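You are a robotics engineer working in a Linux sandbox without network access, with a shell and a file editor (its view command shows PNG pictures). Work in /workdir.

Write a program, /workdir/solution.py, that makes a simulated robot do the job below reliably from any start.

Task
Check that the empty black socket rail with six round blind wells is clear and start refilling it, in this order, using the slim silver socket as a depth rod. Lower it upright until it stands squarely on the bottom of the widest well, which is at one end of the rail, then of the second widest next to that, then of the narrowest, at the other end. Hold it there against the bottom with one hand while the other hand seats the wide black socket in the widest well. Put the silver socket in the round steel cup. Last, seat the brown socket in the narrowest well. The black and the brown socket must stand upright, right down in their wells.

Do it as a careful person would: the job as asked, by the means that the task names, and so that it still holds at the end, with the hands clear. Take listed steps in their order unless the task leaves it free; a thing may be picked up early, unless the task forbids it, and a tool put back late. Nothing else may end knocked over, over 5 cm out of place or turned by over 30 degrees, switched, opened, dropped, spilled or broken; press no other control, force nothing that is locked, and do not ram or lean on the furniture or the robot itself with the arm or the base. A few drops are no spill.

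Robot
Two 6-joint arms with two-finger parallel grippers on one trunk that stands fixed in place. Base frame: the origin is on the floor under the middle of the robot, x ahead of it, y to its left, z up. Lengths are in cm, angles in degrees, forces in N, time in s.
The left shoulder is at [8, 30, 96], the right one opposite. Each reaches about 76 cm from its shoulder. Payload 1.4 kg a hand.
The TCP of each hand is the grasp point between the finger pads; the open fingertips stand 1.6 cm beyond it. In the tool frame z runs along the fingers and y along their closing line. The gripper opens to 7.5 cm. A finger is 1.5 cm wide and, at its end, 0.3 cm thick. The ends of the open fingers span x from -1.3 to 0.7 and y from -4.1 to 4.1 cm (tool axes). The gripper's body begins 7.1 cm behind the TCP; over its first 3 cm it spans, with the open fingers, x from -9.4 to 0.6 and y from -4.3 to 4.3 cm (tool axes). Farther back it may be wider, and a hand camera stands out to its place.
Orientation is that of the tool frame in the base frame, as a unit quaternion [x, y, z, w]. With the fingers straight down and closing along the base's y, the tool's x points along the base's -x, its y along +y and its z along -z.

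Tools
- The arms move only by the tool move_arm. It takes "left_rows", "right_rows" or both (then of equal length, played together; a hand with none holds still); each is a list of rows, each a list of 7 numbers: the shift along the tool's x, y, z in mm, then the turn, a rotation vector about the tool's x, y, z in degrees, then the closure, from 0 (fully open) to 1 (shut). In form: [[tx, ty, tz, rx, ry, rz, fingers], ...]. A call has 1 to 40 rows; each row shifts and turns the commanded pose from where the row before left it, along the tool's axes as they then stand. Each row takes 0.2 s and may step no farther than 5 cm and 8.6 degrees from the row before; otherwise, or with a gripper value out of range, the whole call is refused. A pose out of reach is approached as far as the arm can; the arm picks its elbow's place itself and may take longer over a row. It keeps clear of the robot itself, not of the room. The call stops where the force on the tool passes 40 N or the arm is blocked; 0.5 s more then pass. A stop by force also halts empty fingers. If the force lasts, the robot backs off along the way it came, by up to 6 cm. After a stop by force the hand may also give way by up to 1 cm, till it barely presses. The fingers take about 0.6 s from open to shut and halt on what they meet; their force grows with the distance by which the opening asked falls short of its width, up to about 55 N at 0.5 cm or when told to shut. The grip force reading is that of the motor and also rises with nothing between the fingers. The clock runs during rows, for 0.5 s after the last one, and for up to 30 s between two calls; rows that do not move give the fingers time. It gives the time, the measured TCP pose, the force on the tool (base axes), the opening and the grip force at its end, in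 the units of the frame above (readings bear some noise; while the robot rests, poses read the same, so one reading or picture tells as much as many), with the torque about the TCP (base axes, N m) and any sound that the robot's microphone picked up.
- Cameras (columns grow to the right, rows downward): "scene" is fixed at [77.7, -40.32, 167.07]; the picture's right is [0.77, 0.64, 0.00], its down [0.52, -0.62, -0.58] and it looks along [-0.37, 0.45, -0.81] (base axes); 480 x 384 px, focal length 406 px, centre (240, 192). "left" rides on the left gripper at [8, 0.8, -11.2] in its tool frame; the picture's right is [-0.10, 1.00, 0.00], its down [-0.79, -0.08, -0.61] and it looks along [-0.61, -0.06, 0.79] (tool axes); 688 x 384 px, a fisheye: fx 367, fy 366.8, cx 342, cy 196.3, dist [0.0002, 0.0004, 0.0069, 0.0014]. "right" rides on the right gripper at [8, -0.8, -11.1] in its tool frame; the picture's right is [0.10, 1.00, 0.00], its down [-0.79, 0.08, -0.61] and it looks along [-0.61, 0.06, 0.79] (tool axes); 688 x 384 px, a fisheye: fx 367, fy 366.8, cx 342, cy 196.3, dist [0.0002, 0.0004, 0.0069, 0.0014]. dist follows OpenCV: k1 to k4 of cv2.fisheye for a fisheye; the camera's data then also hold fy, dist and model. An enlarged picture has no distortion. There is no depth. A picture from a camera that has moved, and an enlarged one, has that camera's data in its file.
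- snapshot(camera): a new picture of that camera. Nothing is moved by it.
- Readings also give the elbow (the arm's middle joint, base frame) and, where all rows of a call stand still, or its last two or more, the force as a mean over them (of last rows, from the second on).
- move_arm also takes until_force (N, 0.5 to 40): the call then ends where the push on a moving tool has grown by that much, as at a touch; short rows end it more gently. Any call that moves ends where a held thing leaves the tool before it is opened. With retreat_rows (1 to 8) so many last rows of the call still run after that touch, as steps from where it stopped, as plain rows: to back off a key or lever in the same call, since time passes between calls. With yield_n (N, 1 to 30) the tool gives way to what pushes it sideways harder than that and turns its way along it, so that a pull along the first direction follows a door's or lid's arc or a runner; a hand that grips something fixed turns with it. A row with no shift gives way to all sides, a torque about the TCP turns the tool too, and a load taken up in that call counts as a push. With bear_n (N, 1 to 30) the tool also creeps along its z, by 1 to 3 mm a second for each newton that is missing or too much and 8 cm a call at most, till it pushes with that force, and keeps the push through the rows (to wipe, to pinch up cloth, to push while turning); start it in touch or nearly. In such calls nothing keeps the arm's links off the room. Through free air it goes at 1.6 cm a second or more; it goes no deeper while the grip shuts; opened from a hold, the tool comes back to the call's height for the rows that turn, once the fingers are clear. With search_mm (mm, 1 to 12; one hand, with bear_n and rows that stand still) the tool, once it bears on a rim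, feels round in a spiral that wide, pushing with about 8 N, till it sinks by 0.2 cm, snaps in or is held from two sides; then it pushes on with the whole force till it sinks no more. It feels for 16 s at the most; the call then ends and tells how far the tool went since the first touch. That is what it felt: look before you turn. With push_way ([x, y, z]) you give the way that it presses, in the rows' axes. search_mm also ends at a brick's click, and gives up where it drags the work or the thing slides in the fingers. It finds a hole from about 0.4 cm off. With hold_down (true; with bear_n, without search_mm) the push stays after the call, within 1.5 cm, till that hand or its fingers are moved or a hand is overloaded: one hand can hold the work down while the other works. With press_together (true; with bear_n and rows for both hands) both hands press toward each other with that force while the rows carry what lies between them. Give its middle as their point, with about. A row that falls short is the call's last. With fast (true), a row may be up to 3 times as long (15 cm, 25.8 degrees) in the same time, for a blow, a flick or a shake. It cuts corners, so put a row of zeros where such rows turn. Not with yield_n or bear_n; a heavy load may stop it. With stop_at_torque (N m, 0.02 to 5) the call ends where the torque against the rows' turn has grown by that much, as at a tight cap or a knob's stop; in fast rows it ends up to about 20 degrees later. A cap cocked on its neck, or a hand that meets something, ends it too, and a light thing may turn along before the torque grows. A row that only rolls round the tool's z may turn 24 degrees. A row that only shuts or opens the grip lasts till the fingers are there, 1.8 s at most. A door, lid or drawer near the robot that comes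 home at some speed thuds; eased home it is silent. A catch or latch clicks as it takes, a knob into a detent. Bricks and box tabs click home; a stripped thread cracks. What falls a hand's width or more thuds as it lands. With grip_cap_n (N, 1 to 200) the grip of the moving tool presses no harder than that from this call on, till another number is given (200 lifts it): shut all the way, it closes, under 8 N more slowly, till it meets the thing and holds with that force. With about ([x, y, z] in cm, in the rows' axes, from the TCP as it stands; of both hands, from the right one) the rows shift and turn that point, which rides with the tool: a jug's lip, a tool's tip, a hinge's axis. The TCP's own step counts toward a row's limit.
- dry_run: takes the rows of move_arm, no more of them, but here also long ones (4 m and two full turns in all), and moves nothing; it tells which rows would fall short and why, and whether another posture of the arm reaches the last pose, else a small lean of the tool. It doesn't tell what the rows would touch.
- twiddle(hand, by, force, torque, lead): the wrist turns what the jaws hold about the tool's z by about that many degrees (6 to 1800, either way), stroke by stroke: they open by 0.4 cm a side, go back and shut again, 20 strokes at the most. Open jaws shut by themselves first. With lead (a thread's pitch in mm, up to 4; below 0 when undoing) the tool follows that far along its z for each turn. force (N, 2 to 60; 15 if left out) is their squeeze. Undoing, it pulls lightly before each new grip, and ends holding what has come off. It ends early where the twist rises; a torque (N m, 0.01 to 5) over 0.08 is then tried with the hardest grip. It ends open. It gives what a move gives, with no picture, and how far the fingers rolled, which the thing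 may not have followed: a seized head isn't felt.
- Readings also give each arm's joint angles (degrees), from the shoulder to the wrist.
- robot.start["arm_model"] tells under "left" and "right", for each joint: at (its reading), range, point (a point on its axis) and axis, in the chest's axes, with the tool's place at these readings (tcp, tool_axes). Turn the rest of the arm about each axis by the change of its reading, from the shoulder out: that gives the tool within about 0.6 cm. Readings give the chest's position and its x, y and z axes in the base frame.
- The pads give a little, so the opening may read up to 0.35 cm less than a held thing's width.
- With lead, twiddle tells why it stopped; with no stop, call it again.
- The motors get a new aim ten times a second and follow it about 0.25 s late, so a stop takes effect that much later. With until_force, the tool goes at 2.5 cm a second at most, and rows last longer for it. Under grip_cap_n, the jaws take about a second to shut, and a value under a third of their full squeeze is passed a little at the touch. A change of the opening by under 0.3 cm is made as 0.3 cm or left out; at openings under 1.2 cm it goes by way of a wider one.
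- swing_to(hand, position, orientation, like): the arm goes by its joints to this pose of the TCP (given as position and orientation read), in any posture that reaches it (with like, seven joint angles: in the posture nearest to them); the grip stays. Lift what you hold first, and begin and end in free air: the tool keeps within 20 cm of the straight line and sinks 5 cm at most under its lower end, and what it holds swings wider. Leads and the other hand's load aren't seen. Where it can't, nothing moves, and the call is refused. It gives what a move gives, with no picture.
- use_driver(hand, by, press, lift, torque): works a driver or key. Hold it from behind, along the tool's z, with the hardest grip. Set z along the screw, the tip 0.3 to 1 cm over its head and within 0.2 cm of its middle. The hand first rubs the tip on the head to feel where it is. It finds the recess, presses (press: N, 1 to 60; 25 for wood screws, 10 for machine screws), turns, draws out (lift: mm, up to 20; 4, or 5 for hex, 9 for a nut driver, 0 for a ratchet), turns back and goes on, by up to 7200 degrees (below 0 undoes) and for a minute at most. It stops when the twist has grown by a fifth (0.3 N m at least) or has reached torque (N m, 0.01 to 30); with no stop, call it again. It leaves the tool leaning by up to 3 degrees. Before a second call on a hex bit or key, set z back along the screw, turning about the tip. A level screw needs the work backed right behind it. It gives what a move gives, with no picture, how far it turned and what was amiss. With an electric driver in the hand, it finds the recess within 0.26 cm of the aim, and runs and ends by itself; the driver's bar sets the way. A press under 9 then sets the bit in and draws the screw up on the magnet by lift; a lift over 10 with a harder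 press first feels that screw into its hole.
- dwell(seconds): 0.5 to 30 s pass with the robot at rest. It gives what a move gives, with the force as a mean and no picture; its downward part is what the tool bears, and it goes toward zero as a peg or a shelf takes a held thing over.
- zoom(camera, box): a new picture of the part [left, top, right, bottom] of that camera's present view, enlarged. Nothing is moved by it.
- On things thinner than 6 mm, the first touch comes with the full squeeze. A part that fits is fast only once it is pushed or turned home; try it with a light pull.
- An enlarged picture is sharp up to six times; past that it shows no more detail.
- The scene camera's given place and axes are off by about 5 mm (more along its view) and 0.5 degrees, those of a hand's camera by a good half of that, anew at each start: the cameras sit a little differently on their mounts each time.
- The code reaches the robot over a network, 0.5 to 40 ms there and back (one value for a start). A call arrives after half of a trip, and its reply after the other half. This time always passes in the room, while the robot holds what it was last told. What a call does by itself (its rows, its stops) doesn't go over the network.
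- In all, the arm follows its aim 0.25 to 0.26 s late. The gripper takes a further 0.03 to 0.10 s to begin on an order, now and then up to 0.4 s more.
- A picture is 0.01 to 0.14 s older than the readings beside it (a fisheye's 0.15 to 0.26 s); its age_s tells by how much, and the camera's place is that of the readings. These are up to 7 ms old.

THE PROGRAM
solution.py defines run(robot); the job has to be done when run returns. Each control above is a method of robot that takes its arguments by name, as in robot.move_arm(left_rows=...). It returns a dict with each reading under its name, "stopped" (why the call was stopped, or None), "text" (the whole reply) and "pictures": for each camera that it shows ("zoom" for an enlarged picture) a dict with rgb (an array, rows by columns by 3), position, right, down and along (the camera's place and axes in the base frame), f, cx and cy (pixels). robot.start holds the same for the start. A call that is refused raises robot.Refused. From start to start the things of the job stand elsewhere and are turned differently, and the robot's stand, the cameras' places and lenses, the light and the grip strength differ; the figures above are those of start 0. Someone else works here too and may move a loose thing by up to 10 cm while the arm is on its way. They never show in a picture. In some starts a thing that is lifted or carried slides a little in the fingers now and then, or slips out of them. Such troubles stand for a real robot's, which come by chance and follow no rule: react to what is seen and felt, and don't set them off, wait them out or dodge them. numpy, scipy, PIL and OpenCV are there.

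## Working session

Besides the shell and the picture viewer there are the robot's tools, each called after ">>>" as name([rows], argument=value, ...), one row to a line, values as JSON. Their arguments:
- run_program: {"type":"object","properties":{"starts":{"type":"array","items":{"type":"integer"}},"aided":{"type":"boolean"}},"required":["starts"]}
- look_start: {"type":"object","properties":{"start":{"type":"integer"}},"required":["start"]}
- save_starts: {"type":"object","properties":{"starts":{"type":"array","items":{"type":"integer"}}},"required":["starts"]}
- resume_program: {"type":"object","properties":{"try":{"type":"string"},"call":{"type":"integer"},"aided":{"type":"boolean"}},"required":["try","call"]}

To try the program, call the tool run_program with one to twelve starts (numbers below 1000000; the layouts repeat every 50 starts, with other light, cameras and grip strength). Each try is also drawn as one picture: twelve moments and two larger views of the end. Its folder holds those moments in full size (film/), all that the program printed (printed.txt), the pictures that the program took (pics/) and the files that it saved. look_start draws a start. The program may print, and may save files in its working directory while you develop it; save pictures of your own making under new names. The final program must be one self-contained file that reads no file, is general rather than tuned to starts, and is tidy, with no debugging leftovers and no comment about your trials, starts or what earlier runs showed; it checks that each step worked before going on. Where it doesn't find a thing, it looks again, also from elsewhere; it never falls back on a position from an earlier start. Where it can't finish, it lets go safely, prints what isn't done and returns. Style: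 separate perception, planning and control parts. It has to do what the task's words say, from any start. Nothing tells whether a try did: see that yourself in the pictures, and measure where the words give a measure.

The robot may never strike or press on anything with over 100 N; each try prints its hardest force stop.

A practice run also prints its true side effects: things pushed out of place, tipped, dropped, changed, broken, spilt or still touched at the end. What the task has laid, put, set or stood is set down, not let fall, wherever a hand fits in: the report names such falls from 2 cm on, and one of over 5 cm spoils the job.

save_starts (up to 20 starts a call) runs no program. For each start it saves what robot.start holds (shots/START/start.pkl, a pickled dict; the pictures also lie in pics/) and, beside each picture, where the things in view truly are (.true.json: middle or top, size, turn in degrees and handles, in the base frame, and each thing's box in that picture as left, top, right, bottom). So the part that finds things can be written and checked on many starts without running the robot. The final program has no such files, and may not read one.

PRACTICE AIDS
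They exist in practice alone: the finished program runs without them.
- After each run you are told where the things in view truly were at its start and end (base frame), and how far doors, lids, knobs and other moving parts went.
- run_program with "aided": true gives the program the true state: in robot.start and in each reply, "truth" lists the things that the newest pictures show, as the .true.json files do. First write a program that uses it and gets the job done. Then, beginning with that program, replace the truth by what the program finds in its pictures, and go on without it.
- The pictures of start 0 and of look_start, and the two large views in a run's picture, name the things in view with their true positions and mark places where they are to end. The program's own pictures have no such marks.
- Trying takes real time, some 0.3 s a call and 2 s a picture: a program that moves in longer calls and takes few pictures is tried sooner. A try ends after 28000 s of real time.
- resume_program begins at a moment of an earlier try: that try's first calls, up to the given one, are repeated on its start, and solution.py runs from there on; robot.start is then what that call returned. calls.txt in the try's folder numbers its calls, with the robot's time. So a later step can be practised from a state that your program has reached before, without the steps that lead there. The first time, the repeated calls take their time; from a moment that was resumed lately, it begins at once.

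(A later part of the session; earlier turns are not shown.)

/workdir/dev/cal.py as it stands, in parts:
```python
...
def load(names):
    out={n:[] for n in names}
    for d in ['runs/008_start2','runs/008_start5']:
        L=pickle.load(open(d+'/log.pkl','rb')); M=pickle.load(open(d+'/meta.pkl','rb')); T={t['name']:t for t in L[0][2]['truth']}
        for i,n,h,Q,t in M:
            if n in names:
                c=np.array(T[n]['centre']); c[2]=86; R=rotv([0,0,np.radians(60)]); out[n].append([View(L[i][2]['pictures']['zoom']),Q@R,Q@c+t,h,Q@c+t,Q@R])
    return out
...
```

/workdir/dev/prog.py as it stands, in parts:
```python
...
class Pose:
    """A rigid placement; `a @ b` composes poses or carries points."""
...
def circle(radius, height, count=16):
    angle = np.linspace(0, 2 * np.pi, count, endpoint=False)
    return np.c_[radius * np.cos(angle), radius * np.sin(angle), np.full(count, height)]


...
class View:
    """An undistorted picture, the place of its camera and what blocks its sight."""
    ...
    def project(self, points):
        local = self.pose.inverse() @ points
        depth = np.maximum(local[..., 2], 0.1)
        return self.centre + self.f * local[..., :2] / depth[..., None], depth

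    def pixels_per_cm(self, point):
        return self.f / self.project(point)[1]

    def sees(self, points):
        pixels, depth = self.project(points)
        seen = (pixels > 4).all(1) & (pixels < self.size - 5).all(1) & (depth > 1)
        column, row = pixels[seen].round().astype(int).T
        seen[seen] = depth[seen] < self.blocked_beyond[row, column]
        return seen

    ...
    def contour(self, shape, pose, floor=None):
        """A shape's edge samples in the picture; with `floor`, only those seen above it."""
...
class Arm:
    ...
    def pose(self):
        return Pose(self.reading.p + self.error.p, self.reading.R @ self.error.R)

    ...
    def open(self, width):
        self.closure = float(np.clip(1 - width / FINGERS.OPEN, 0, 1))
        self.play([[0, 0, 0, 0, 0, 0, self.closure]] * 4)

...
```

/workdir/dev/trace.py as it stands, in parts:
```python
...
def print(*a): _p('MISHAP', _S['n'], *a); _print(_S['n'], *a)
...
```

```bash
cd /workdir; grep -E "find steel|sight|find socket" runs/042_start47/trace.txt | cut -c1-170; sed -n '/^class Cup/,/^class Fingers/p' src/20_shapes.py; sed -n 1,48p src/20_shapes.py; cat dev/t_cup.py | head -30
```

```text
   19 find socket rail (array([67.85, 11.26, 86.  ]), array([ 0., -0.,  1.])) true [68.  10.  87.1] 0 -120.0 sc 0.79 sh 1.00 next 0.54
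   19 find steel cup None true [ 75.6 -24.3  88.5] 0 18.0 sc 0.24 sh 1.00 next 0.14
   22 sight l socket sc 0.86 sh 0.88 ppc  19 tipz 100.14 d [-0.35  1.79  0.39] [-0.4 -0.4 -0.6] err [-0.35  1.79  0.39] [ 0.4 -0.5  0.5] 
   23 find steel cup None true [ 75.6 -24.3  88.5] 0 18.0 sc 0.28 sh 0.97 next 0.26
   27 sight r socket sc 0.22 sh 0.97 ppc  15 tipz 99.79 d [0. 0. 0.] [0. 0. 0.] err [0. 0. 0.] [0. 0. 0.] 
   28 find steel cup None true [ 75.6 -24.3  88.5] 0 18.0 sc 0.20 sh 1.00 next 0.22
   31 sight r socket sc 0.93 sh 0.53 ppc  26 tipz 99.78 d [-0.71  0.93 -0.29] [-0.9  4.1 -1.2] err [-0.71  0.93 -0.29] [0.2 4.2 1.2] 
   32 find steel cup None true [ 75.6 -24.3  88.5] 0 18.0 sc 0.30 sh 0.68 next 0.13
   35 sight r socket sc 0.92 sh 1.00 ppc  26 tipz 98.43 d [-0.23  0.4  -0.85] [-2.4  3.4 -1.4] err [-0.23  0.4  -0.85] [0.6 4.2 1.2] 
   36 find steel cup None true [ 75.6 -24.3  88.5] 0 18.0 sc 0.22 sh 1.00 next 0.34
   39 sight r socket sc 0.94 sh 1.00 ppc  28 tipz 99.51 d [-0.37  0.64 -0.95] [-2.1  3.4 -1. ] err [-0.37  0.64 -0.95] [0.4 4.  0.9] 
   40 find steel cup None true [ 75.6 -24.3  88.5] 0 18.0 sc 0.27 sh 1.00 next 0.24
   54 find socket rail (array([67.87, 11.25, 86.  ]), array([ 0., -0.,  1.])) true [68.  10.  87.1] 0 -120.0 sc 0.79 sh 1.00 next 0.55
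   54 find steel cup None true [ 75.6 -24.3  88.5] 0 18.0 sc 0.23 sh 1.00 next 0.17
   69 find socket rail (array([67.85, 11.26, 86.  ]), array([ 0., -0.,  1.])) true [68.  10.  87.1] 0 -120.0 sc 0.80 sh 1.00 next 0.55
   69 find steel cup None true [ 75.6 -24.3  88.5] 0 18.0 sc 0.23 sh 1.00 next 0.17
class Cup(Shape):
    name = "steel cup"
    grain, convincing, unmistakable = 0.2, 0.38, 0.48
    FLOOR, RIM, RADIUS = 0.25, 5.0, 5.0
    tops = circle(4.92, RIM, 60)
    corners = np.vstack([circle(5, 0), circle(5, RIM)])

    def edges(self, eye):
        near = np.arctan2(eye[1], eye[0])
        return np.vstack([curved(4.91 * UP, 4.99, near + np.pi, 1.45, None, 50, 1, 1),
                          curved(4.96 * UP, 4.844, near, 1.5, None, 50, 1, 1),
                          curved(0.03 * UP, 4.79, near, 1.1, -UP, 40, 0, 0.5),
                          flanks(eye, 4.96, 0.4, 4.7, 16, 0, 0.7)])


class Fingers(Shape):
# ======================================================================
# Perception: what the things look like
# ======================================================================
# A shape's frame lies in the middle of its foot, z up. edges(eye) samples the edges seen
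# from `eye`, one row each: place, direction, outward side, sign and weight. Sign 1 means
# that the outward side is the brighter one, 0 that it may be either.

ON_ITS_SIDE = turn([0, np.pi / 2, 0])


class Shape:
    grain = 0.1          # finest detail that a search for it uses
    convincing = 0.42    # least score at which a fit of it is believed where it is expected
    unmistakable = 0.57  # and in a search of the whole work area
    ways = [Pose()]      # how it may stand on a spot
    fallen = []          # and how it may lie there
    repeats = ()         # shifts after which it looks much the same

    def resting(self, pose):
        """The pose near this one in which it rests on the bench."""
        axis, height = (pose.axis * LEVEL, self.radius) if self.fallen and pose.lying else (UP, 0)
        return Pose(pose.p * LEVEL + (BENCH + height) * UP, turn_onto(pose.axis, axis) @ pose.R)


def straight(a, b, outward, count, sign, weight):
    a, b = np.asarray(a, float), np.asarray(b, float)
    share = (np.arange(count)[:, None] + 0.5) / count
    return np.hstack([a + share * (b - a),
                      np.tile(np.r_[unit(b - a), outward, sign, weight], (count, 1))])


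def curved(centre, radius, bearing, half_angle, outward, count, sign, weight):
    """Samples of a level arc; `outward` None is away from its centre."""
    angle = bearing + half_angle * (2 * np.arange(count) + 1 - count) / count
    radial = np.c_[np.cos(angle), np.sin(angle), 0 * angle]
    outward = radial if outward is None else np.tile(outward, (count, 1))
    return np.hstack([centre + radius * radial, np.cross(UP, radial), outward,
                      np.tile([sign, weight], (count, 1))])


def flanks(eye, radius, low, high, count, sign, weight):
    """The two straight outlines of an upright cylinder."""
    bearing = np.arctan2(eye[1], eye[0])
    half = np.arccos(min(1.0, radius / np.hypot(*eye[:2])))
    sides = [np.array([np.cos(a), np.sin(a), 0]) for a in (bearing - half, bearing + half)]
    return np.vstack([straight(radius * s + low * UP, radius * s + high * UP, s, count, sign, weight)
                      for s in sides])

from tl import *
import multiprocessing as mp
cv2.setNumThreads(1)
class Cup2(Cup):
    def __init__(s,**k): s.k=dict(ri=4.68,zi=4.97,ro=4.99,zo=4.88,rf=4.79,wi=1,wo=1,wf=.5,wfl=.7,far=0,wfar=.6); s.k.update(k)
    def edges(self, eye):
        k=self.k; near = np.arctan2(eye[1], eye[0])
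        return np.vstack([curved(k['zi'] * UP, k['ri'], near + np.pi, 1.5, None, 50, 1, k['wi']),
                          curved(k['zo'] * UP, k['ro'], near + np.pi, 1.45, None, 50, k['far'], k['wfar']),
                          curved(k['zo'] * UP, k['ro'], near, 1.5, None, 50, 1, k['wo']),
                          curved(0.03 * UP, k['rf'], near, 1.1, -UP, 40, 0, k['wf']),
                          flanks(eye, 4.96, 0.4, 4.7, 16, 0, k['wfl'])])
data=[];scenes=[]
for run in sorted(glob.glob('/workdir/runs/02[45]_*')):
    fs=fits(run)
    data+=[(run[-3:],f) for f in fs if f['kind']=='sight' and f['shape']=='steel cup']
    scenes+=[[f for f in fs if f['kind']=='survey'][0]]
if __name__=='__main__':
    C=Cup2(); ims=[]
    for run,f in data:
        if run in ('107','109'):
            v=mkview(f); b=mkbelief(f); b=b._replace(cov=b.cov+spread(.8,1)); m=locate(v,C,b,f['radius']+1); print(run,f['n'],m.score,m.pose.p-f['pose'][0])
            ims.append(draw(v,C,m.pose,size=620,g=.8,pad=1.05))
    sheet(ims,3)
```

```bash
cd /workdir; cat > dev/sv.py <<'E'
import sys,pickle; sys.path.insert(0,'dev'); from prog import *
def views(run,kind='survey'):
    d=pickle.load(open(f'runs/{run}/trace.pkl','rb'))
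    for f in d['fits']:
        if f['kind']==kind:
            yield f,View(dict(rgb=cv2.imdecode(f['jpg'],1),f=f['f'],cx=f['c'][0],cy=f['c'][1]),Pose(*f['cam']))
def crop(v,p,r=9,size=330,shape=None,pose=None):
    c=v.project(np.array(p))[0]; k=r*v.pixels_per_cm(np.array(p)); s=size/(2*k)
    im=cv2.warpAffine(v.rgb,np.array([[s,0,size/2-s*c[0]],[0,s,size/2-s*c[1]]]),(size,size),flags=cv2.INTER_CUBIC)
    if shape:
        for q in v.contour(shape,pose).pixels: cv2.circle(im,tuple(((q-c)*s+size/2).round().astype(int).tolist()),0,(255,0,0),1)
    return im
if __name__=='__main__':
    ims=[]
    for f,v in views(sys.argv[1]):
        p=np.array(f['truth']['steel parts cup']['centre'])
        if v.sees(p[None])[0]: ims.append(crop(v,p)); print(f['n'],v.pose.p.round(0),end=' | ')
    ims=ims[:8]; ims+=[ims[0]*0]*(-len(ims)%4)
    cv2.imwrite('dev/a.png',np.vstack([np.hstack(ims[i:i+4]) for i in range(0,len(ims),4)])[...,::-1])
E
python3 dev/sv.py 042_start47
```

```text
19 [ 95. -31. 168.] | 23 [ 25.  25. 109.] | 28 [ 25. -23. 108.] | 32 [ 39. -21. 109.] | 54 [ 95. -31. 168.] | 69 [ 95. -31. 168.] | 
```

View /workdir/dev/a.png

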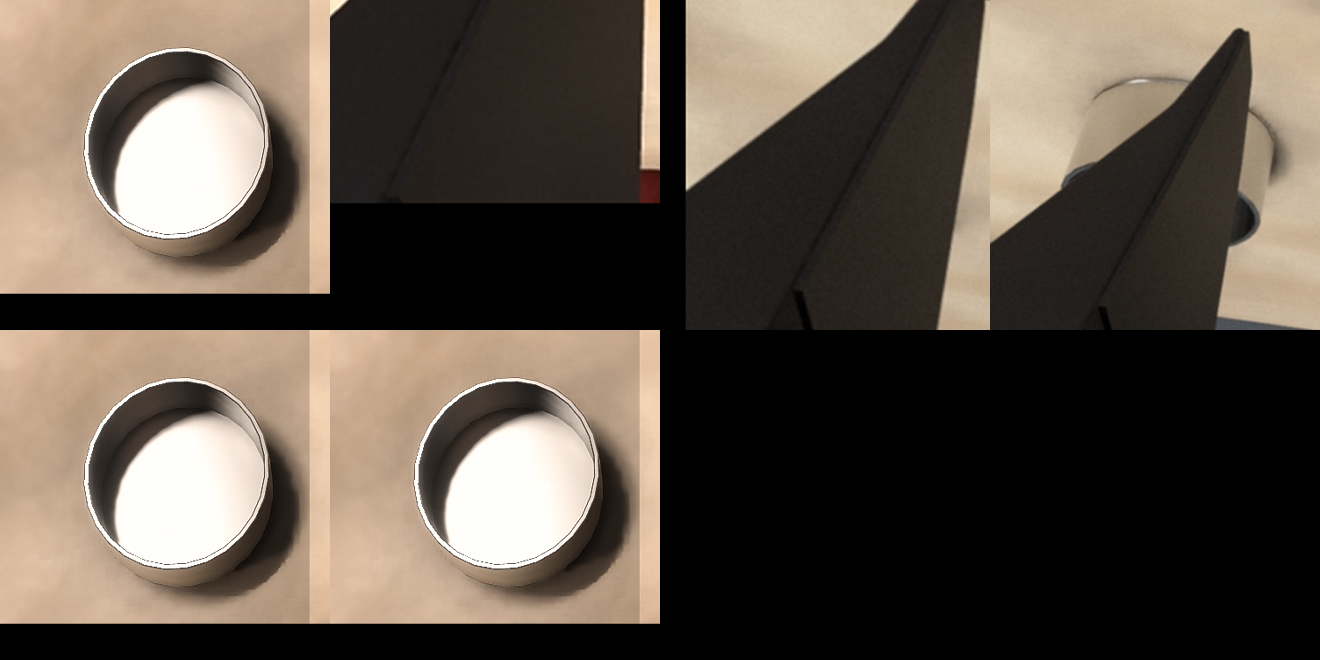

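```bash
cd /workdir; wc -l src/*; cat src/20_shapes.py; cat src/30_view.py
```

```text
   31 src/00_head.py
   97 src/10_geometry.py
  173 src/20_shapes.py
  275 src/30_view.py
   59 src/40_camera.py
  295 src/50_plan.py
  142 src/60_arm.py
  369 src/70_hand.py
  191 src/80_job.py
 1632 total
# ======================================================================
# Perception: what the things look like
# ======================================================================
# A shape's frame lies in the middle of its foot, z up. edges(eye) samples the edges seen
# from `eye`, one row each: place, direction, outward side, sign and weight. Sign 1 means
# that the outward side is the brighter one, 0 that it may be either.

ON_ITS_SIDE = turn([0, np.pi / 2, 0])


class Shape:
    grain = 0.1          # finest detail that a search for it uses
    convincing = 0.42    # least score at which a fit of it is believed where it is expected
    unmistakable = 0.57  # and in a search of the whole work area
    ways = [Pose()]      # how it may stand on a spot
    fallen = []          # and how it may lie there
    repeats = ()         # shifts after which it looks much the same

    def resting(self, pose):
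        """The pose near this one in which it rests on the bench."""
        axis, height = (pose.axis * LEVEL, self.radius) if self.fallen and pose.lying else (UP, 0)
        return Pose(pose.p * LEVEL + (BENCH + height) * UP, turn_onto(pose.axis, axis) @ pose.R)


def straight(a, b, outward, count, sign, weight):
    a, b = np.asarray(a, float), np.asarray(b, float)
    share = (np.arange(count)[:, None] + 0.5) / count
    return np.hstack([a + share * (b - a),
                      np.tile(np.r_[unit(b - a), outward, sign, weight], (count, 1))])


def curved(centre, radius, bearing, half_angle, outward, count, sign, weight):
    """Samples of a level arc; `outward` None is away from its centre."""
    angle = bearing + half_angle * (2 * np.arange(count) + 1 - count) / count
    radial = np.c_[np.cos(angle), np.sin(angle), 0 * angle]
    outward = radial if outward is None else np.tile(outward, (count, 1))
    return np.hstack([centre + radius * radial, np.cross(UP, radial), outward,
                      np.tile([sign, weight], (count, 1))])


def flanks(eye, radius, low, high, count, sign, weight):
    """The two straight outlines of an upright cylinder."""
    bearing = np.arctan2(eye[1], eye[0])
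    half = np.arccos(min(1.0, radius / np.hypot(*eye[:2])))
    sides = [np.array([np.cos(a), np.sin(a), 0]) for a in (bearing - half, bearing + half)]
    return np.vstack([straight(radius * s + low * UP, radius * s + high * UP, s, count, sign, weight)
                      for s in sides])


class Socket(Shape):
    """A socket: a dark bore in each end, a band round its middle and a groove near its foot."""

    def __init__(self, name, radius, height, bores, groove, dark, bite, convincing=Shape.convincing):
        self.name, self.radius, self.height, self.convincing = name, radius, height, convincing
        self.bores, self.groove, self.sign = bores, groove, int(dark)
        self.bite = bite     # how far the fingers reach down from its top
        self.tops = self.corners = np.vstack([circle(radius, height), circle(radius, 0)])
        self.fallen = [Pose(R=yaw(angle)) @ Pose((-height / 2, 0, radius), ON_ITS_SIDE)
                       for angle in range(0, 360, 15)]
        self.end_for_end = Pose(height * UP, turn([np.pi, 0, 0]))

    def span(self, grip):
        """Its size between the fingers, when it has the pose `grip` in the tool frame."""
        return self.height if abs(grip.axis[1]) > 0.7 else 2 * self.radius

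    def edges(self, eye):
        near = np.arctan2(eye[1], eye[0])
        far = near + np.pi
        r, h = self.radius, self.height

        def arc(height, radius, bearing, outward, sign, weight):
            return curved(height * UP, radius, bearing, 1.25, outward, 16, sign, weight)

        rows = [flanks(eye, r, 0.1, h - 0.15, 28, self.sign, 1),
                arc(0.0, r - 0.015, near if eye[2] > 0 else far, -UP, self.sign, 1),
                arc(h - 0.02, r - 0.06, far if eye[2] > h else near, UP, self.sign, 1),
                arc(h - 0.09, r, near, UP, 0, 0.6),
                arc(h / 2 + 0.05, r, near, UP, 0, 0.5),
                arc(h / 2 - 0.09, r, near, UP, 0, 0.5),
                arc(self.groove + 0.04, r, near, UP, 1, 0.5),
                arc(self.groove - 0.04, r, near, -UP, 1, 0.5)]
        for bore, level, beyond in zip(self.bores, (h - 0.08, 0), (eye[2] - h, -eye[2])):
            if beyond > 0.2 * np.hypot(*eye[:2]):
                rows.append(curved(level * UP, bore, near, np.pi, None, 24, 1, 0.5 if self.sign else 1.5))
        return np.vstack(rows)


class Rail(Shape):
    """The rail; its x runs from the narrowest well to the widest."""

    name = "socket rail"
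    grain = 0.25
    ways = [Pose(R=yaw(angle)) for angle in range(0, 360, 6)]
    repeats = ((-3.3, 0, 0), (3.3, 0, 0))
    FLOOR, RIM = 0.4, 2.23
    WELLS = ((8.008, 1.709), (4.365, 1.584), (0.917, 1.522),
             (-2.401, 1.459), (-5.527, 1.334), (-8.465, 1.275))     # place along it, radius
    corners = grid((-10.05, 10.05), (-2.05, 2.05), (0, RIM))
    tops = grid(np.linspace(-10, 10, 21), (-2, 0, 2), (RIM,))

    def bottom(self, well):
        return np.array([self.WELLS[well][0], 0, self.FLOOR])

    def edges(self, eye):
        signs = np.array([(1, 1, 1), (-1, 1, 1), (-1, -1, 1), (1, -1, 1)])
        faces = np.array([(0, 1, 0), (-1, 0, 0), (0, -1, 0), (1, 0, 0)])
        top, foot = signs * (10.044, 2.032, 2.111), signs * (9.935, 1.977, -0.05)
        facing = np.sum(faces * (eye - top), 1) > 0
        rows = [curved(np.array([along, 0, self.RIM]), radius, 0, np.pi, None, 32, 1, 0.7)
                for along, radius in self.WELLS]
        for k, face in enumerate(faces):
            ends, long = [k, (k + 1) % 4], k % 2 == 0
            count = 60 if long else 12
            if facing[k]:
                rows.append(straight(*foot[ends], face - UP, count, 1, 0.6))
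                rows.append(straight(*top[ends], face, count, 0, 0.5))
            else:
                rows.append(straight(*top[ends], face + UP, count, 1, 1 if long else 0.2))
            if facing[k] != facing[k - 1]:
                rows.append(straight(top[k] - 1.6 * UP, top[k], face + faces[k - 1], 10, 1, 1.5))
        return np.vstack(rows)


class Cup(Shape):
    name = "steel cup"
    grain, convincing, unmistakable = 0.2, 0.38, 0.48
    FLOOR, RIM, RADIUS = 0.25, 5.0, 5.0
    tops = circle(4.92, RIM, 60)
    corners = np.vstack([circle(5, 0), circle(5, RIM)])

    def edges(self, eye):
        near = np.arctan2(eye[1], eye[0])
        return np.vstack([curved(4.91 * UP, 4.99, near + np.pi, 1.45, None, 50, 1, 1),
                          curved(4.96 * UP, 4.844, near, 1.5, None, 50, 1, 1),
                          curved(0.03 * UP, 4.79, near, 1.1, -UP, 40, 0, 0.5),
                          flanks(eye, 4.96, 0.4, 4.7, 16, 0, 0.7)])


class Fingers(Shape):
    """The gripper, in the tool frame; edges() are those of the fully open fingers."""

    OPEN = 7.5
    corners = grid((-3, 0.6), (-4.4, 4.4), (-1.5, 1.6))

    def edges(self, eye):
        rows = []
        for side in (-1, 1):
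            inner, flip = np.array([0, side * self.OPEN / 2, 0]), np.array([1, side, 1])
            for a, b, outward, count, weight in (
                    ((0.6, 0.3, 1.35), (0.6, 0.63, -0.5), (0, 1, 0), 20, 1),
                    ((-0.93, 0.03, 1.35), (-3.02, 0.03, -1.5), (0, -1, 0), 20, 1),
                    ((0.6, 0.08, 1.54), (0.6, 0.18, 1.54), (1, 0, 1), 3, 2)):
                rows.append(straight(inner + flip * a, inner + flip * b, flip * outward, count, 1, weight))
        return np.vstack(rows)

    @staticmethod
    def parts(width):
        """Corners of the convex parts that a hand's camera sees."""
        tip = [(0.6, 0, 1.6), (0.6, 0.27, 1.6), (-0.8, 0, 1.6),
               (0.6, 0, -0.8), (0.6, 0.7, -0.8), (-2.5, 0, -0.8)]
        root = tip[3:] + [(0.6, 0, -7), (0.6, 2.6, -4.5), (0.6, 2.6, -7), (-6.5, 0, -7)]
        fingers = [(np.array(part) + (0, width / 2, 0)) * (1, side, 1)
                   for part in (tip, root) for side in (-1, 1)]
        return fingers + [grid((-9.4, 0.6), (-4.5, 4.5), (-7.1, -10))]


SILVER = Socket("silver socket", 0.77, 5.0, (0.414, 0.33), 0.95, dark=False, bite=2.1)
BLACK = Socket("black socket", 1.593, 3.0, (1.107, 0.52), 0.5, dark=True, bite=1.9)
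BROWN = Socket("brown socket", 1.15, 4.0, (0.726, 0.52), 0.76, dark=True, bite=1.9, convincing=0.35)
RAIL, CUP, FINGERS = Rail(), Cup(), Fingers()
WIDEST, SECOND, NARROWEST = 0, 1, 5


# ======================================================================
# Perception: fitting shapes to pictures
# ======================================================================

Contour = namedtuple("Contour", "points pixels normals sign weight share")
Hint = namedtuple("Hint", "response pose")
Belief = namedtuple("Belief", "pose cov pivot")     # cov: of a shift, and a turn about pivot
Match = namedtuple("Match", "pose cov score share merit")

EVIDENCE = 150.0      # as how many independent edge points a whole outline counts


class View:
    """An undistorted picture, the place of its camera and what blocks its sight."""

    def __init__(self, picture, pose):
        self.pose, self.f, self.rgb = pose, picture["f"], picture["rgb"]
        self.centre = np.array([picture["cx"], picture["cy"]]) - 0.5
        self.gray = self.rgb @ np.float32([0, 0.3, 0.7])      # brown and bench differ most in blue
        self.size = np.array(self.gray.shape[::-1])
        self.blocked_beyond = np.full(self.gray.shape, np.inf, np.float32)
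        self.pyramid = {}

    def project(self, points):
        local = self.pose.inverse() @ points
        depth = np.maximum(local[..., 2], 0.1)
        return self.centre + self.f * local[..., :2] / depth[..., None], depth

    def pixels_per_cm(self, point):
        return self.f / self.project(point)[1]

    def sees(self, points):
        pixels, depth = self.project(points)
        seen = (pixels > 4).all(1) & (pixels < self.size - 5).all(1) & (depth > 1)
        column, row = pixels[seen].round().astype(int).T
        seen[seen] = depth[seen] < self.blocked_beyond[row, column]
        return seen

    def onto_bench(self, shape, pose):
        """The pose slid along the line of sight until the shape rests on the bench."""
        sight = pose.p - self.pose.p
        return pose.shifted(sight * (shape.resting(pose).p - pose.p)[2] / sight[2])

    def block(self, corners, depth=None):
        """Mark the hull of `corners` as hiding all that lies beyond `depth`."""
        pixels, depths = self.project(corners)
        if depths.min() < 1:
            return
        hull = cv2.convexHull(np.clip(pixels, -9000, 9000).round().astype(np.int32))
        mask = cv2.fillConvexPoly(np.zeros(self.gray.shape, np.uint8), hull, 1)
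        cv2.polylines(mask, [hull], True, 1, int(4 + 0.1 * self.f / depths.mean()))
        depth = depths.mean() if depth is None else depth
        self.blocked_beyond[mask > 0] = np.minimum(self.blocked_beyond[mask > 0], depth)
        self.pyramid = {}

    def changes_since(self, earlier):
        """A copy that shows only the patches, too small for an arm, that differ from an earlier picture."""
        ratio = cv2.GaussianBlur(np.log((self.gray + 20) / (earlier.gray + 20)), (0, 0), 1.5)
        changed = cv2.dilate(np.uint8(abs(ratio - np.median(ratio)) > 0.15), np.ones((15, 15)))
        _, patches, boxes, _ = cv2.connectedComponentsWithStats(changed)
        small, view = boxes[:, cv2.CC_STAT_AREA] < (0.1 * self.f) ** 2, copy(self)
        view.blocked_beyond, view.pyramid = np.where(small[patches], self.blocked_beyond, 0), {}
        return view

    def contour(self, shape, pose, floor=None):
        """A shape's edge samples in the picture; with `floor`, only those seen above it."""
        rows = shape.edges(pose.inverse() @ self.pose.p)
        points = pose @ rows[:, :3]
        pixels = self.project(points)[0]
        along, outward = (self.project(points + 0.01 * rows[:, k:k + 3] @ pose.R.T)[0] - pixels
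                          for k in (3, 6))
        normals = along[:, ::-1] * [-1, 1] / (np.linalg.norm(along, axis=1)[:, None] + 1e-12)
        normals[np.sum(normals * outward, 1) < 0] *= -1
        keep = np.ones(len(rows), bool) if floor is None else self.sees(points) & (points[:, 2] > floor)
        weight = rows[keep, 10] / rows[:, 10].sum()
        return Contour(points[keep], pixels[keep], normals[keep], rows[keep, 9], weight, weight.sum())

    def slopes(self, step):
        """Edge directions, with and without sign, in a copy `step` times smaller."""
        if step not in self.pyramid:
            small = cv2.resize(np.log(self.gray + 20), None, fx=1 / step, fy=1 / step,
                               interpolation=cv2.INTER_AREA)
            small = cv2.GaussianBlur(small, (0, 0), 0.9)
            x, y = cv2.Sobel(small, -1, 1, 0) / 8, cv2.Sobel(small, -1, 0, 1) / 8
            x, y = np.array([x, y]) / (np.hypot(x, y) + 0.015)
            free = cv2.resize(np.float32(self.blocked_beyond > 0), small.shape[::-1])
            self.pyramid[step] = np.dstack([x, y, x * x - y * y, 2 * x * y]) * free[..., None]
        return self.pyramid[step]

    def edges_near(self, contour, reach):
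        """Offsets along each sample's normal, and strengths, of its four best edges."""
        steps = np.arange(-reach - 4, reach + 5)
        sideways = contour.normals[:, ::-1] * [1, -1]
        across = contour.pixels[:, None] + contour.normals[:, None] * steps[:, None]
        strip = np.mean([cv2.remap(self.gray, np.float32(across + k * sideways[:, None]), None,
                                   cv2.INTER_LINEAR, borderMode=cv2.BORDER_REPLICATE)
                         for k in range(-3, 4)], 0)
        level = gaussian_filter1d(strip, 1.0, axis=1)[:, 4:-4]
        slope = gaussian_filter1d(strip, 1.0, axis=1, order=1)
        slope = np.where(contour.sign[:, None] == 0, abs(slope), slope)
        before, here, after = slope[:, 3:-5], slope[:, 4:-4], slope[:, 5:-3]
        peak = (here > before) & (here >= after) & (here > 0)
        bend = np.minimum(before - 2 * here + after, -1e-6)
        offsets = steps[4:-4] + peak * 0.5 * (before - after) / bend
        contrast = peak * here / (0.7 + 0.012 * level)
        best = np.argsort(-contrast, axis=1)[:, :4]
        contrast = np.take_along_axis(contrast, best, 1)
        strength = contrast ** 2 / (1 + contrast ** 2) * (0.7 + 0.15 * np.log1p(contrast))
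        return np.take_along_axis(offsets, best, 1), strength

    def sensitivity(self, contour, pivot):
        """Pixels along each normal per unit of shift, and of turn about `pivot`."""
        depth = self.project(contour.points)[1]
        radial = np.sum(contour.normals * (contour.pixels - self.centre), 1)
        per_shift = np.c_[self.f * contour.normals, -radial] / depth[:, None] @ self.pose.R.T
        return np.hstack([per_shift, np.cross(contour.points - pivot, per_shift)])


def slide(view, shape, pose, radius):
    """Slide a shape's outline over the picture near `pose`; returns the two best, distinct Hints."""
    scale = view.pixels_per_cm(pose.p)
    step = 2 ** max(0, round(2 * np.log2(shape.grain * scale)) / 2)
    field, contour = view.slopes(step), view.contour(shape, pose)
    cells = np.round((contour.pixels + 0.5) / step - 0.5).astype(int)
    first, size, room = cells.min(0), np.ptp(cells, axis=0) + 1, int(radius * scale / step) + 1
    if size.max() > 600:
        return []
    x, y = contour.normals.T
    plain = 1 - 0.7 * contour.sign
    stencil = np.zeros((size[1], size[0], 4), np.float32)
    np.add.at(stencil, tuple((cells - first).T[::-1]), contour.weight[:, None] * np.c_[
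        x * contour.sign, y * contour.sign, (x * x - y * y) * plain, 2 * x * y * plain])
    patch = cv2.warpAffine(field, np.c_[np.eye(2), room - first], tuple(map(int, size + 2 * room)),
                           flags=cv2.INTER_NEAREST)
    responses, hints = cv2.matchTemplate(patch, stencil, cv2.TM_CCORR), []
    for _ in range(2):
        _, response, _, spot = cv2.minMaxLoc(responses)
        shift = view.pose.R[:, :2] @ (np.array(spot) - room) * step / scale
        hints.append(Hint(response, pose.shifted(shift)))
        cv2.circle(responses, spot, int(1.5 * scale / step), -1, -1)
    return hints


def shortlist(view, hints, count):
    """The poses of the best hints, but no more than three for any one spot in the picture."""
    poses = []
    for _, pose in sorted(hints, key=lambda hint: -hint.response):
        gaps = [np.linalg.norm(view.project(other.p)[0] - view.project(pose.p)[0]) for other in poses]
        if np.sum(np.less(gaps, 1.5 * view.pixels_per_cm(pose.p))) < 3:
            poses.append(pose)
        if len(poses) == count:
            break
    return poses


def refine(view, shape, belief, pose, floor=-np.inf, trials=32):
    """Draw a shape's edges from `pose` onto those of the picture, within what `belief` allows."""
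    prior = np.linalg.inv(belief.cov)
    random = np.random.default_rng(0)
    scale = view.pixels_per_cm(pose.p)
    noise = 0.6 + 0.008 * scale
    for reach in (int(4 + 3 * shape.grain * scale), int(4 + 0.1 * scale), int(3 + 0.03 * scale)):
        contour = view.contour(shape, pose, floor)
        if contour.share < 0.12:
            return Match(pose, belief.cov, 0.0, 0.0, -np.inf)
        pivot = pose @ (belief.pose.inverse() @ belief.pivot)
        strayed = np.r_[pivot - belief.pivot, turn_vector(pose.R @ belief.pose.R.T)]
        offsets, strengths = view.edges_near(contour, reach)
        J = view.sensitivity(contour, pivot)
        scatter = np.linalg.inv((J.T * contour.weight) @ J / (reach / 2.5) ** 2 + prior)
        steps = random.standard_normal((trials, 6)) @ np.linalg.cholesky(scatter).T
        steps[0] = 0
        for width in np.geomspace(max(noise, reach / 4), noise, 7):
            closeness = 1 / (1 + ((offsets - (steps @ J.T)[..., None]) / width) ** 2)
            pick = (strengths * closeness).argmax(2)[..., None]
            trust = np.take_along_axis(strengths * closeness ** 2, pick, 2)[..., 0]
            trust *= EVIDENCE * contour.weight / width ** 2
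            aims = np.take_along_axis(offsets[None], pick, 2)[..., 0]
            information = (J.T * trust[:, None]) @ J + prior
            steps = np.linalg.solve(information, ((trust * aims) @ J - prior @ strayed)[..., None])[..., 0]
        misses = offsets - (steps @ J.T)[..., None]
        support = (strengths / (1 + (misses / noise) ** 2)).max(2) @ contour.weight
        merit = support - np.sum((steps + strayed) @ prior * (steps + strayed), 1) / EVIDENCE
        best = merit.argmax()
        pose = pose.turned(turn(steps[best, 3:]), pivot).shifted(steps[best, :3])
    return Match(pose, np.linalg.inv(information[best]), support[best] / contour.share,
                 contour.share, merit[best])


def locate(view, shape, belief, radius, floor=-np.inf):
    """The best fit of a shape within about `radius` of where it is believed to be."""
    def best_of(poses):
        return max((refine(view, shape, belief, pose, floor) for pose in poses), key=lambda m: m.merit)

    def farther(pose, by):
        return pose.shifted(by * unit(pose.p - view.pose.p))

    samples = np.random.default_rng(0).standard_normal((16, 6)) @ np.linalg.cholesky(belief.cov).T
    guesses = [farther(belief.pose.turned(turn(sample[3:]), belief.pose.p), sample[:3] @ view.pose.axis)
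               for sample in samples * np.linspace(0, 1, len(samples))[:, None] ** 0.5]
    hints = [hint for guess in guesses for hint in slide(view, shape, guess, radius)]
    match = best_of([belief.pose] + shortlist(view, hints, 9 if radius > 2 else 4))
    if radius > 2:      # its distance is the least certain part
        guesses = [farther(Pose(match.pose.p, R), share * radius)
                   for R in (match.pose.R, belief.pose.R) for share in np.linspace(-0.6, 0.6, 9)]
        match = best_of([match.pose] + [hint.pose for guess in guesses
                                        for hint in slide(view, shape, guess, 1.5)[:1]])
    for pose in [match.pose.shifted(match.pose.R @ shift) for shift in shape.repeats]:
        rival = refine(view, shape, belief._replace(pose=pose), pose, floor)
        if rival.score > match.score + 0.06 and rival.share > 0.25:
            match = rival
    return match


def follow(view, shape, belief, radius, jolt, margin, floor):
    """Fit a shape where it is expected, unless a fit that allows for a `jolt` is better by `margin`."""
    calm = locate(view, shape, belief, radius, floor)
    jolted = locate(view, shape, belief._replace(cov=belief.cov + jolt), radius + 1.2, floor)
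    return jolted if min(jolted.merit - calm.merit, jolted.score - calm.score) > margin else calm


def search(view, shape, ways, doubt):
    """Fits of a shape that rests in one of `ways` anywhere in the work area."""
    spacing = (5 + 30 * shape.grain) * np.clip((view.pose.p[2] - BENCH) / 70, 0.4, 1)
    spots = grid(*(np.arange(low + spacing / 2, high, spacing) for low, high in WORK_AREA), (BENCH,))
    spots = spots[(abs(view.project(spots)[0] / view.size - 0.5) < 0.6).all(1)]
    hints = [hint for spot, way in product(spots, ways)
             for hint in slide(view, shape, way.shifted(spot), 0.7 * spacing)]
    poses = [view.onto_bench(shape, pose) for pose in shortlist(view, hints, 10)]
    poses += [pose @ shape.end_for_end for pose in poses if pose.lying]
    doubt = doubt + spread((1, 1, 0.1), (0.1, 0.1, 4))
    return [locate(view, shape, Belief(pose, doubt, pose.p), 1.0) for pose in poses]


def groove_credit(view, shape, pose):
    """What a socket's fit gains if a dark line runs where its groove should be."""
    if not isinstance(shape, Socket):
        return 0.0
    eye = pose.inverse() @ view.pose.p
    arcs = [curved(height * UP, shape.radius, np.arctan2(eye[1], eye[0]), 0.8, UP, 60, 0, 0)[:, :3]
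            for height in shape.groove + np.linspace(-0.3, 0.3, 31)]
    strip = cv2.remap(view.gray, np.float32(view.project(pose @ arcs)[0]), None, cv2.INTER_LINEAR)
    profile = np.log(strip + 8).mean(1)
    return np.clip(np.max(np.minimum(profile[:-10], profile[10:]) - profile[5:-5]) / 2, 0, 0.15)


def find(view, shape, doubt, earlier=None):
    """Where a shape stands, if it is to be seen; `doubt` is the covariance of the camera's own pose.

    Given an `earlier` picture of the scene, a socket is also sought lying on its side.
    """
    near_by = view.pose.p[2] - BENCH < 50       # then a thing's size tells its distance
    matches = search(view, shape, shape.ways, doubt)
    if earlier:
        fallen = search(view if near_by else view.changes_since(earlier), shape, shape.fallen, doubt)
        matches += [match for match in fallen if not near_by or match.pose.p[2] < BENCH + shape.radius + 2]
    rated = [(match, groove_credit(view, shape, match.pose)) for match in matches if match.share > 0.5]
    best, credit = max(rated, key=lambda pair: pair[0].merit + pair[1], default=(None, 0))
    if best is None or best.score + credit < shape.unmistakable:
        return None
    return shape.resting(best.pose if near_by else view.onto_bench(shape, best.pose))


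def clutter(view):
    """Tops of whatever may stand where the picture does not show bare bench."""
    spots = grid(*(np.arange(low - 6, high, 1.0) for low, high in WORK_AREA), (BENCH,))
    spots = spots[view.sees(spots)]
    column, row = view.project(spots)[0].round().astype(int).T
    colour = cv2.blur(view.rgb, (5, 5))[row, column] + 1.0
    warmth, light = np.log(colour[:, 0] / colour[:, 2]), colour.sum(1)
    lit = light > np.median(light)
    odd = (abs(warmth - np.median(warmth[lit])) > 0.2) | (light < 0.3 * np.median(light[lit]))
    return spots[odd] + 3.5 * UP
```

```bash
cd /workdir; cat src/80_job.py
```

```text
# ======================================================================
# The job
# ======================================================================

class Job:
    """The steps of the job, each tried again after a mishap and a new look round."""

    TRIES = 8

    def __init__(self, robot):
        self.robot, self.world = robot, World()
        left, right = self.hands = [Hand(robot, side, self.world) for side in ("left", "right")]
        left.arm.other, right.arm.other = right.arm, left.arm
        self.filler, self.holder = left, right
        self.first_scene = None
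        self.loose = [RAIL, CUP, BLACK, BROWN, SILVER]      # things that have to be kept track of
        self.to_do = [("find the things", self.prepare),
                      ("sound the widest well", lambda: self.sound(WIDEST)),
                      ("sound the second widest well", lambda: self.sound(SECOND)),
                      ("sound the narrowest well", self.sound_narrowest),
                      ("seat the black socket while the silver one is held down", self.seat_black),
                      ("put the silver socket in the cup", self.put_away),
                      ("seat the brown socket", self.seat_brown)]

    # ----- looking round -----

    def lookouts(self, hand, shape):
        """Pictures by a hand's camera: of where a thing was last, then of the hand's side of the bench."""
        side = hand.arm.reach.base[1]
        spots = [((x, share * side, BENCH), 0) for x, share in ((46, 0.5), (62, 0.5), (52, 0), (66, -0.2))]
        if shape in self.world.places:
            spots = [(self.world.places[shape].p, slant) for slant in (0, 30, -30)] + spots
        for spot, slant in spots:
            view = hand.survey(np.array(spot), slant, shape)
            if view:
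                yield view, HAND_DOUBT, [shape]

    def viewpoints(self, hands, missing, scene):
        """Ever new pictures for as long as things are `missing`, and what to look for in each."""
        yield scene, SCENE_DOUBT, self.loose
        for hand in hands:
            if hand.held:
                hand.set_aside()
            for shape in list(missing):
                for lookout in self.lookouts(hand, shape):
                    yield lookout
                    if shape not in missing:
                        break
            hand.park()
        for swing in (0, 50):
            for hand in hands:
                hand.park(swing)
            yield scene_view(self.robot), SCENE_DOUBT, self.loose

    def look_round(self, hands, needed, scene, handled=None):
        """Find the loose things anew, first in the picture `scene`, until those `needed` are seen."""
        settled = [hand.held for hand in self.hands] + list(self.world.seated)
        missing = [shape for shape in self.loose if shape in needed and shape not in settled]
        for view, doubt, shapes in self.viewpoints(hands, missing, scene):
            for shape in shapes:
                earlier = self.first_scene if shape is handled else None
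                place = None if shape in settled else find(view, shape, doubt, earlier)
                if place:
                    self.world.put(shape, place)
                    missing[:] = [other for other in missing if other is not shape]
                if place or shape is RAIL and shape in self.world.places:     # lest it be taken for a socket
                    view.block(self.world.places[shape] @ shape.corners, None if shape is CUP else 0)
            if not missing:
                return
        raise Mishap("not to be seen: " + ", ".join(shape.name for shape in missing), *missing)

    def recover(self, hand, socket, lost):
        """After a mishap: get clear, see where things are, and stand `socket` up if it has fallen."""
        hand.back_off()
        if socket in self.loose and RAIL not in lost:
            hand.look_in_rail(socket)
        for _ in range(5):
            needed = [shape for shape in lost + [socket] if not self.world.in_cup(shape)]
            self.look_round([hand], needed, scene_view(self.robot), socket)
            if self.world.in_cup(socket) or not self.world.places.get(socket, Pose()).lying:
                return
            hand.park()
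            hand.stand_up(socket)
            hand.park()
        raise Mishap(f"the {socket.name} can't be stood up")

    def attempt(self, hand, socket, action):
        """Carry out `action`, in which `hand` works with `socket`; after a mishap, look and try again."""
        lost = None
        for left in reversed(range(self.TRIES)):
            try:
                if lost is not None:
                    self.recover(hand, socket, lost)
                return action()
            except Mishap as mishap:
                print(f"Mishap: {mishap}.")
                lost = mishap.lost
                if not left:
                    raise

    # ----- steps -----

    def prepare(self):
        for hand in self.hands:
            self.attempt(hand, None, hand.get_ready)
        scene = self.first_scene = scene_view(self.robot)
        self.look_round(self.hands, self.loose, scene)
        for shape, place in self.world.places.items():
            scene.block(place @ shape.corners, 0)
        self.world.clutter = clutter(scene)
        self.world.front = min(place.p[0] for place in self.world.places.values())
        if self.world.bottom(WIDEST)[1] < self.world.bottom(NARROWEST)[1]:
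            self.holder, self.filler = self.hands
        self.attempt(self.holder, None, self.holder.park)

    def sound(self, well):
        hand = self.filler

        def action():
            hand.fetch(SILVER, [hand.planner.in_well(WIDEST), hand.planner.in_well(SECOND)])
            hand.sound(well)
        self.attempt(hand, SILVER, action)

    def holder_errands(self):
        return [self.holder.planner.in_well(NARROWEST), self.holder.planner.in_cup()]

    def hand_over(self):
        """Stand the silver socket where the other hand can take it."""
        def cost(foot):
            return min(20, self.holder.planner.grasp(SILVER, Pose(foot), self.holder_errands())[0])

        hand = self.filler
        if hand.held or cost(self.world.places[SILVER].p) == 20:
            hand.fetch(SILVER, [])
            berths = hand.planner.on_bench(SILVER, hand.source * (1, 0.5, 1))[:6]
            hand.stand([berth._replace(cost=berth.cost + cost(berth.foot)) for berth in berths])
        hand.park()

    def hold(self):
        """See to it that the silver socket is held against the bottom of the narrowest well."""
        hand = self.holder
        if not hand.keeps_down(NARROWEST):
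            hand.fetch(SILVER, self.holder_errands())
            hand.sound(NARROWEST)

    def sound_narrowest(self):
        self.attempt(self.filler, SILVER, self.hand_over)
        self.attempt(self.holder, SILVER, self.hold)

    def seat(self, hand, socket, well, beforehand=None):
        def action():
            if self.world.seated.get(socket) == well and hand.look_into(well, socket)[1]:
                return
            hand.fetch(socket, [hand.planner.in_well(well)])
            if beforehand:
                beforehand()
            hand.seat(well)
        self.attempt(hand, socket, action)
        self.loose.remove(socket)
        self.attempt(hand, None, hand.park)

    def seat_black(self):
        self.seat(self.filler, BLACK, WIDEST, lambda: self.attempt(self.holder, SILVER, self.hold))

    def put_away(self):
        hand = self.holder

        def action():
            if not self.world.in_cup(SILVER):
                hand.fetch(SILVER, [hand.planner.in_cup()])
                hand.put_in_cup()
        self.attempt(hand, SILVER, action)
        self.loose.remove(SILVER)

    def seat_brown(self):
        self.seat(self.holder, BROWN, NARROWEST)

    def work(self):
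        while self.to_do:
            self.to_do[0][1]()
            del self.to_do[0]


def run(robot):
    job = Job(robot)
    try:
        job.work()
    except (Mishap, robot.Refused, np.linalg.LinAlgError) as failure:
        for hand in job.hands:
            hand.give_up()
        print(f"Gave up ({failure}). Not done: " + "; ".join(name for name, _ in job.to_do) + ".")
```

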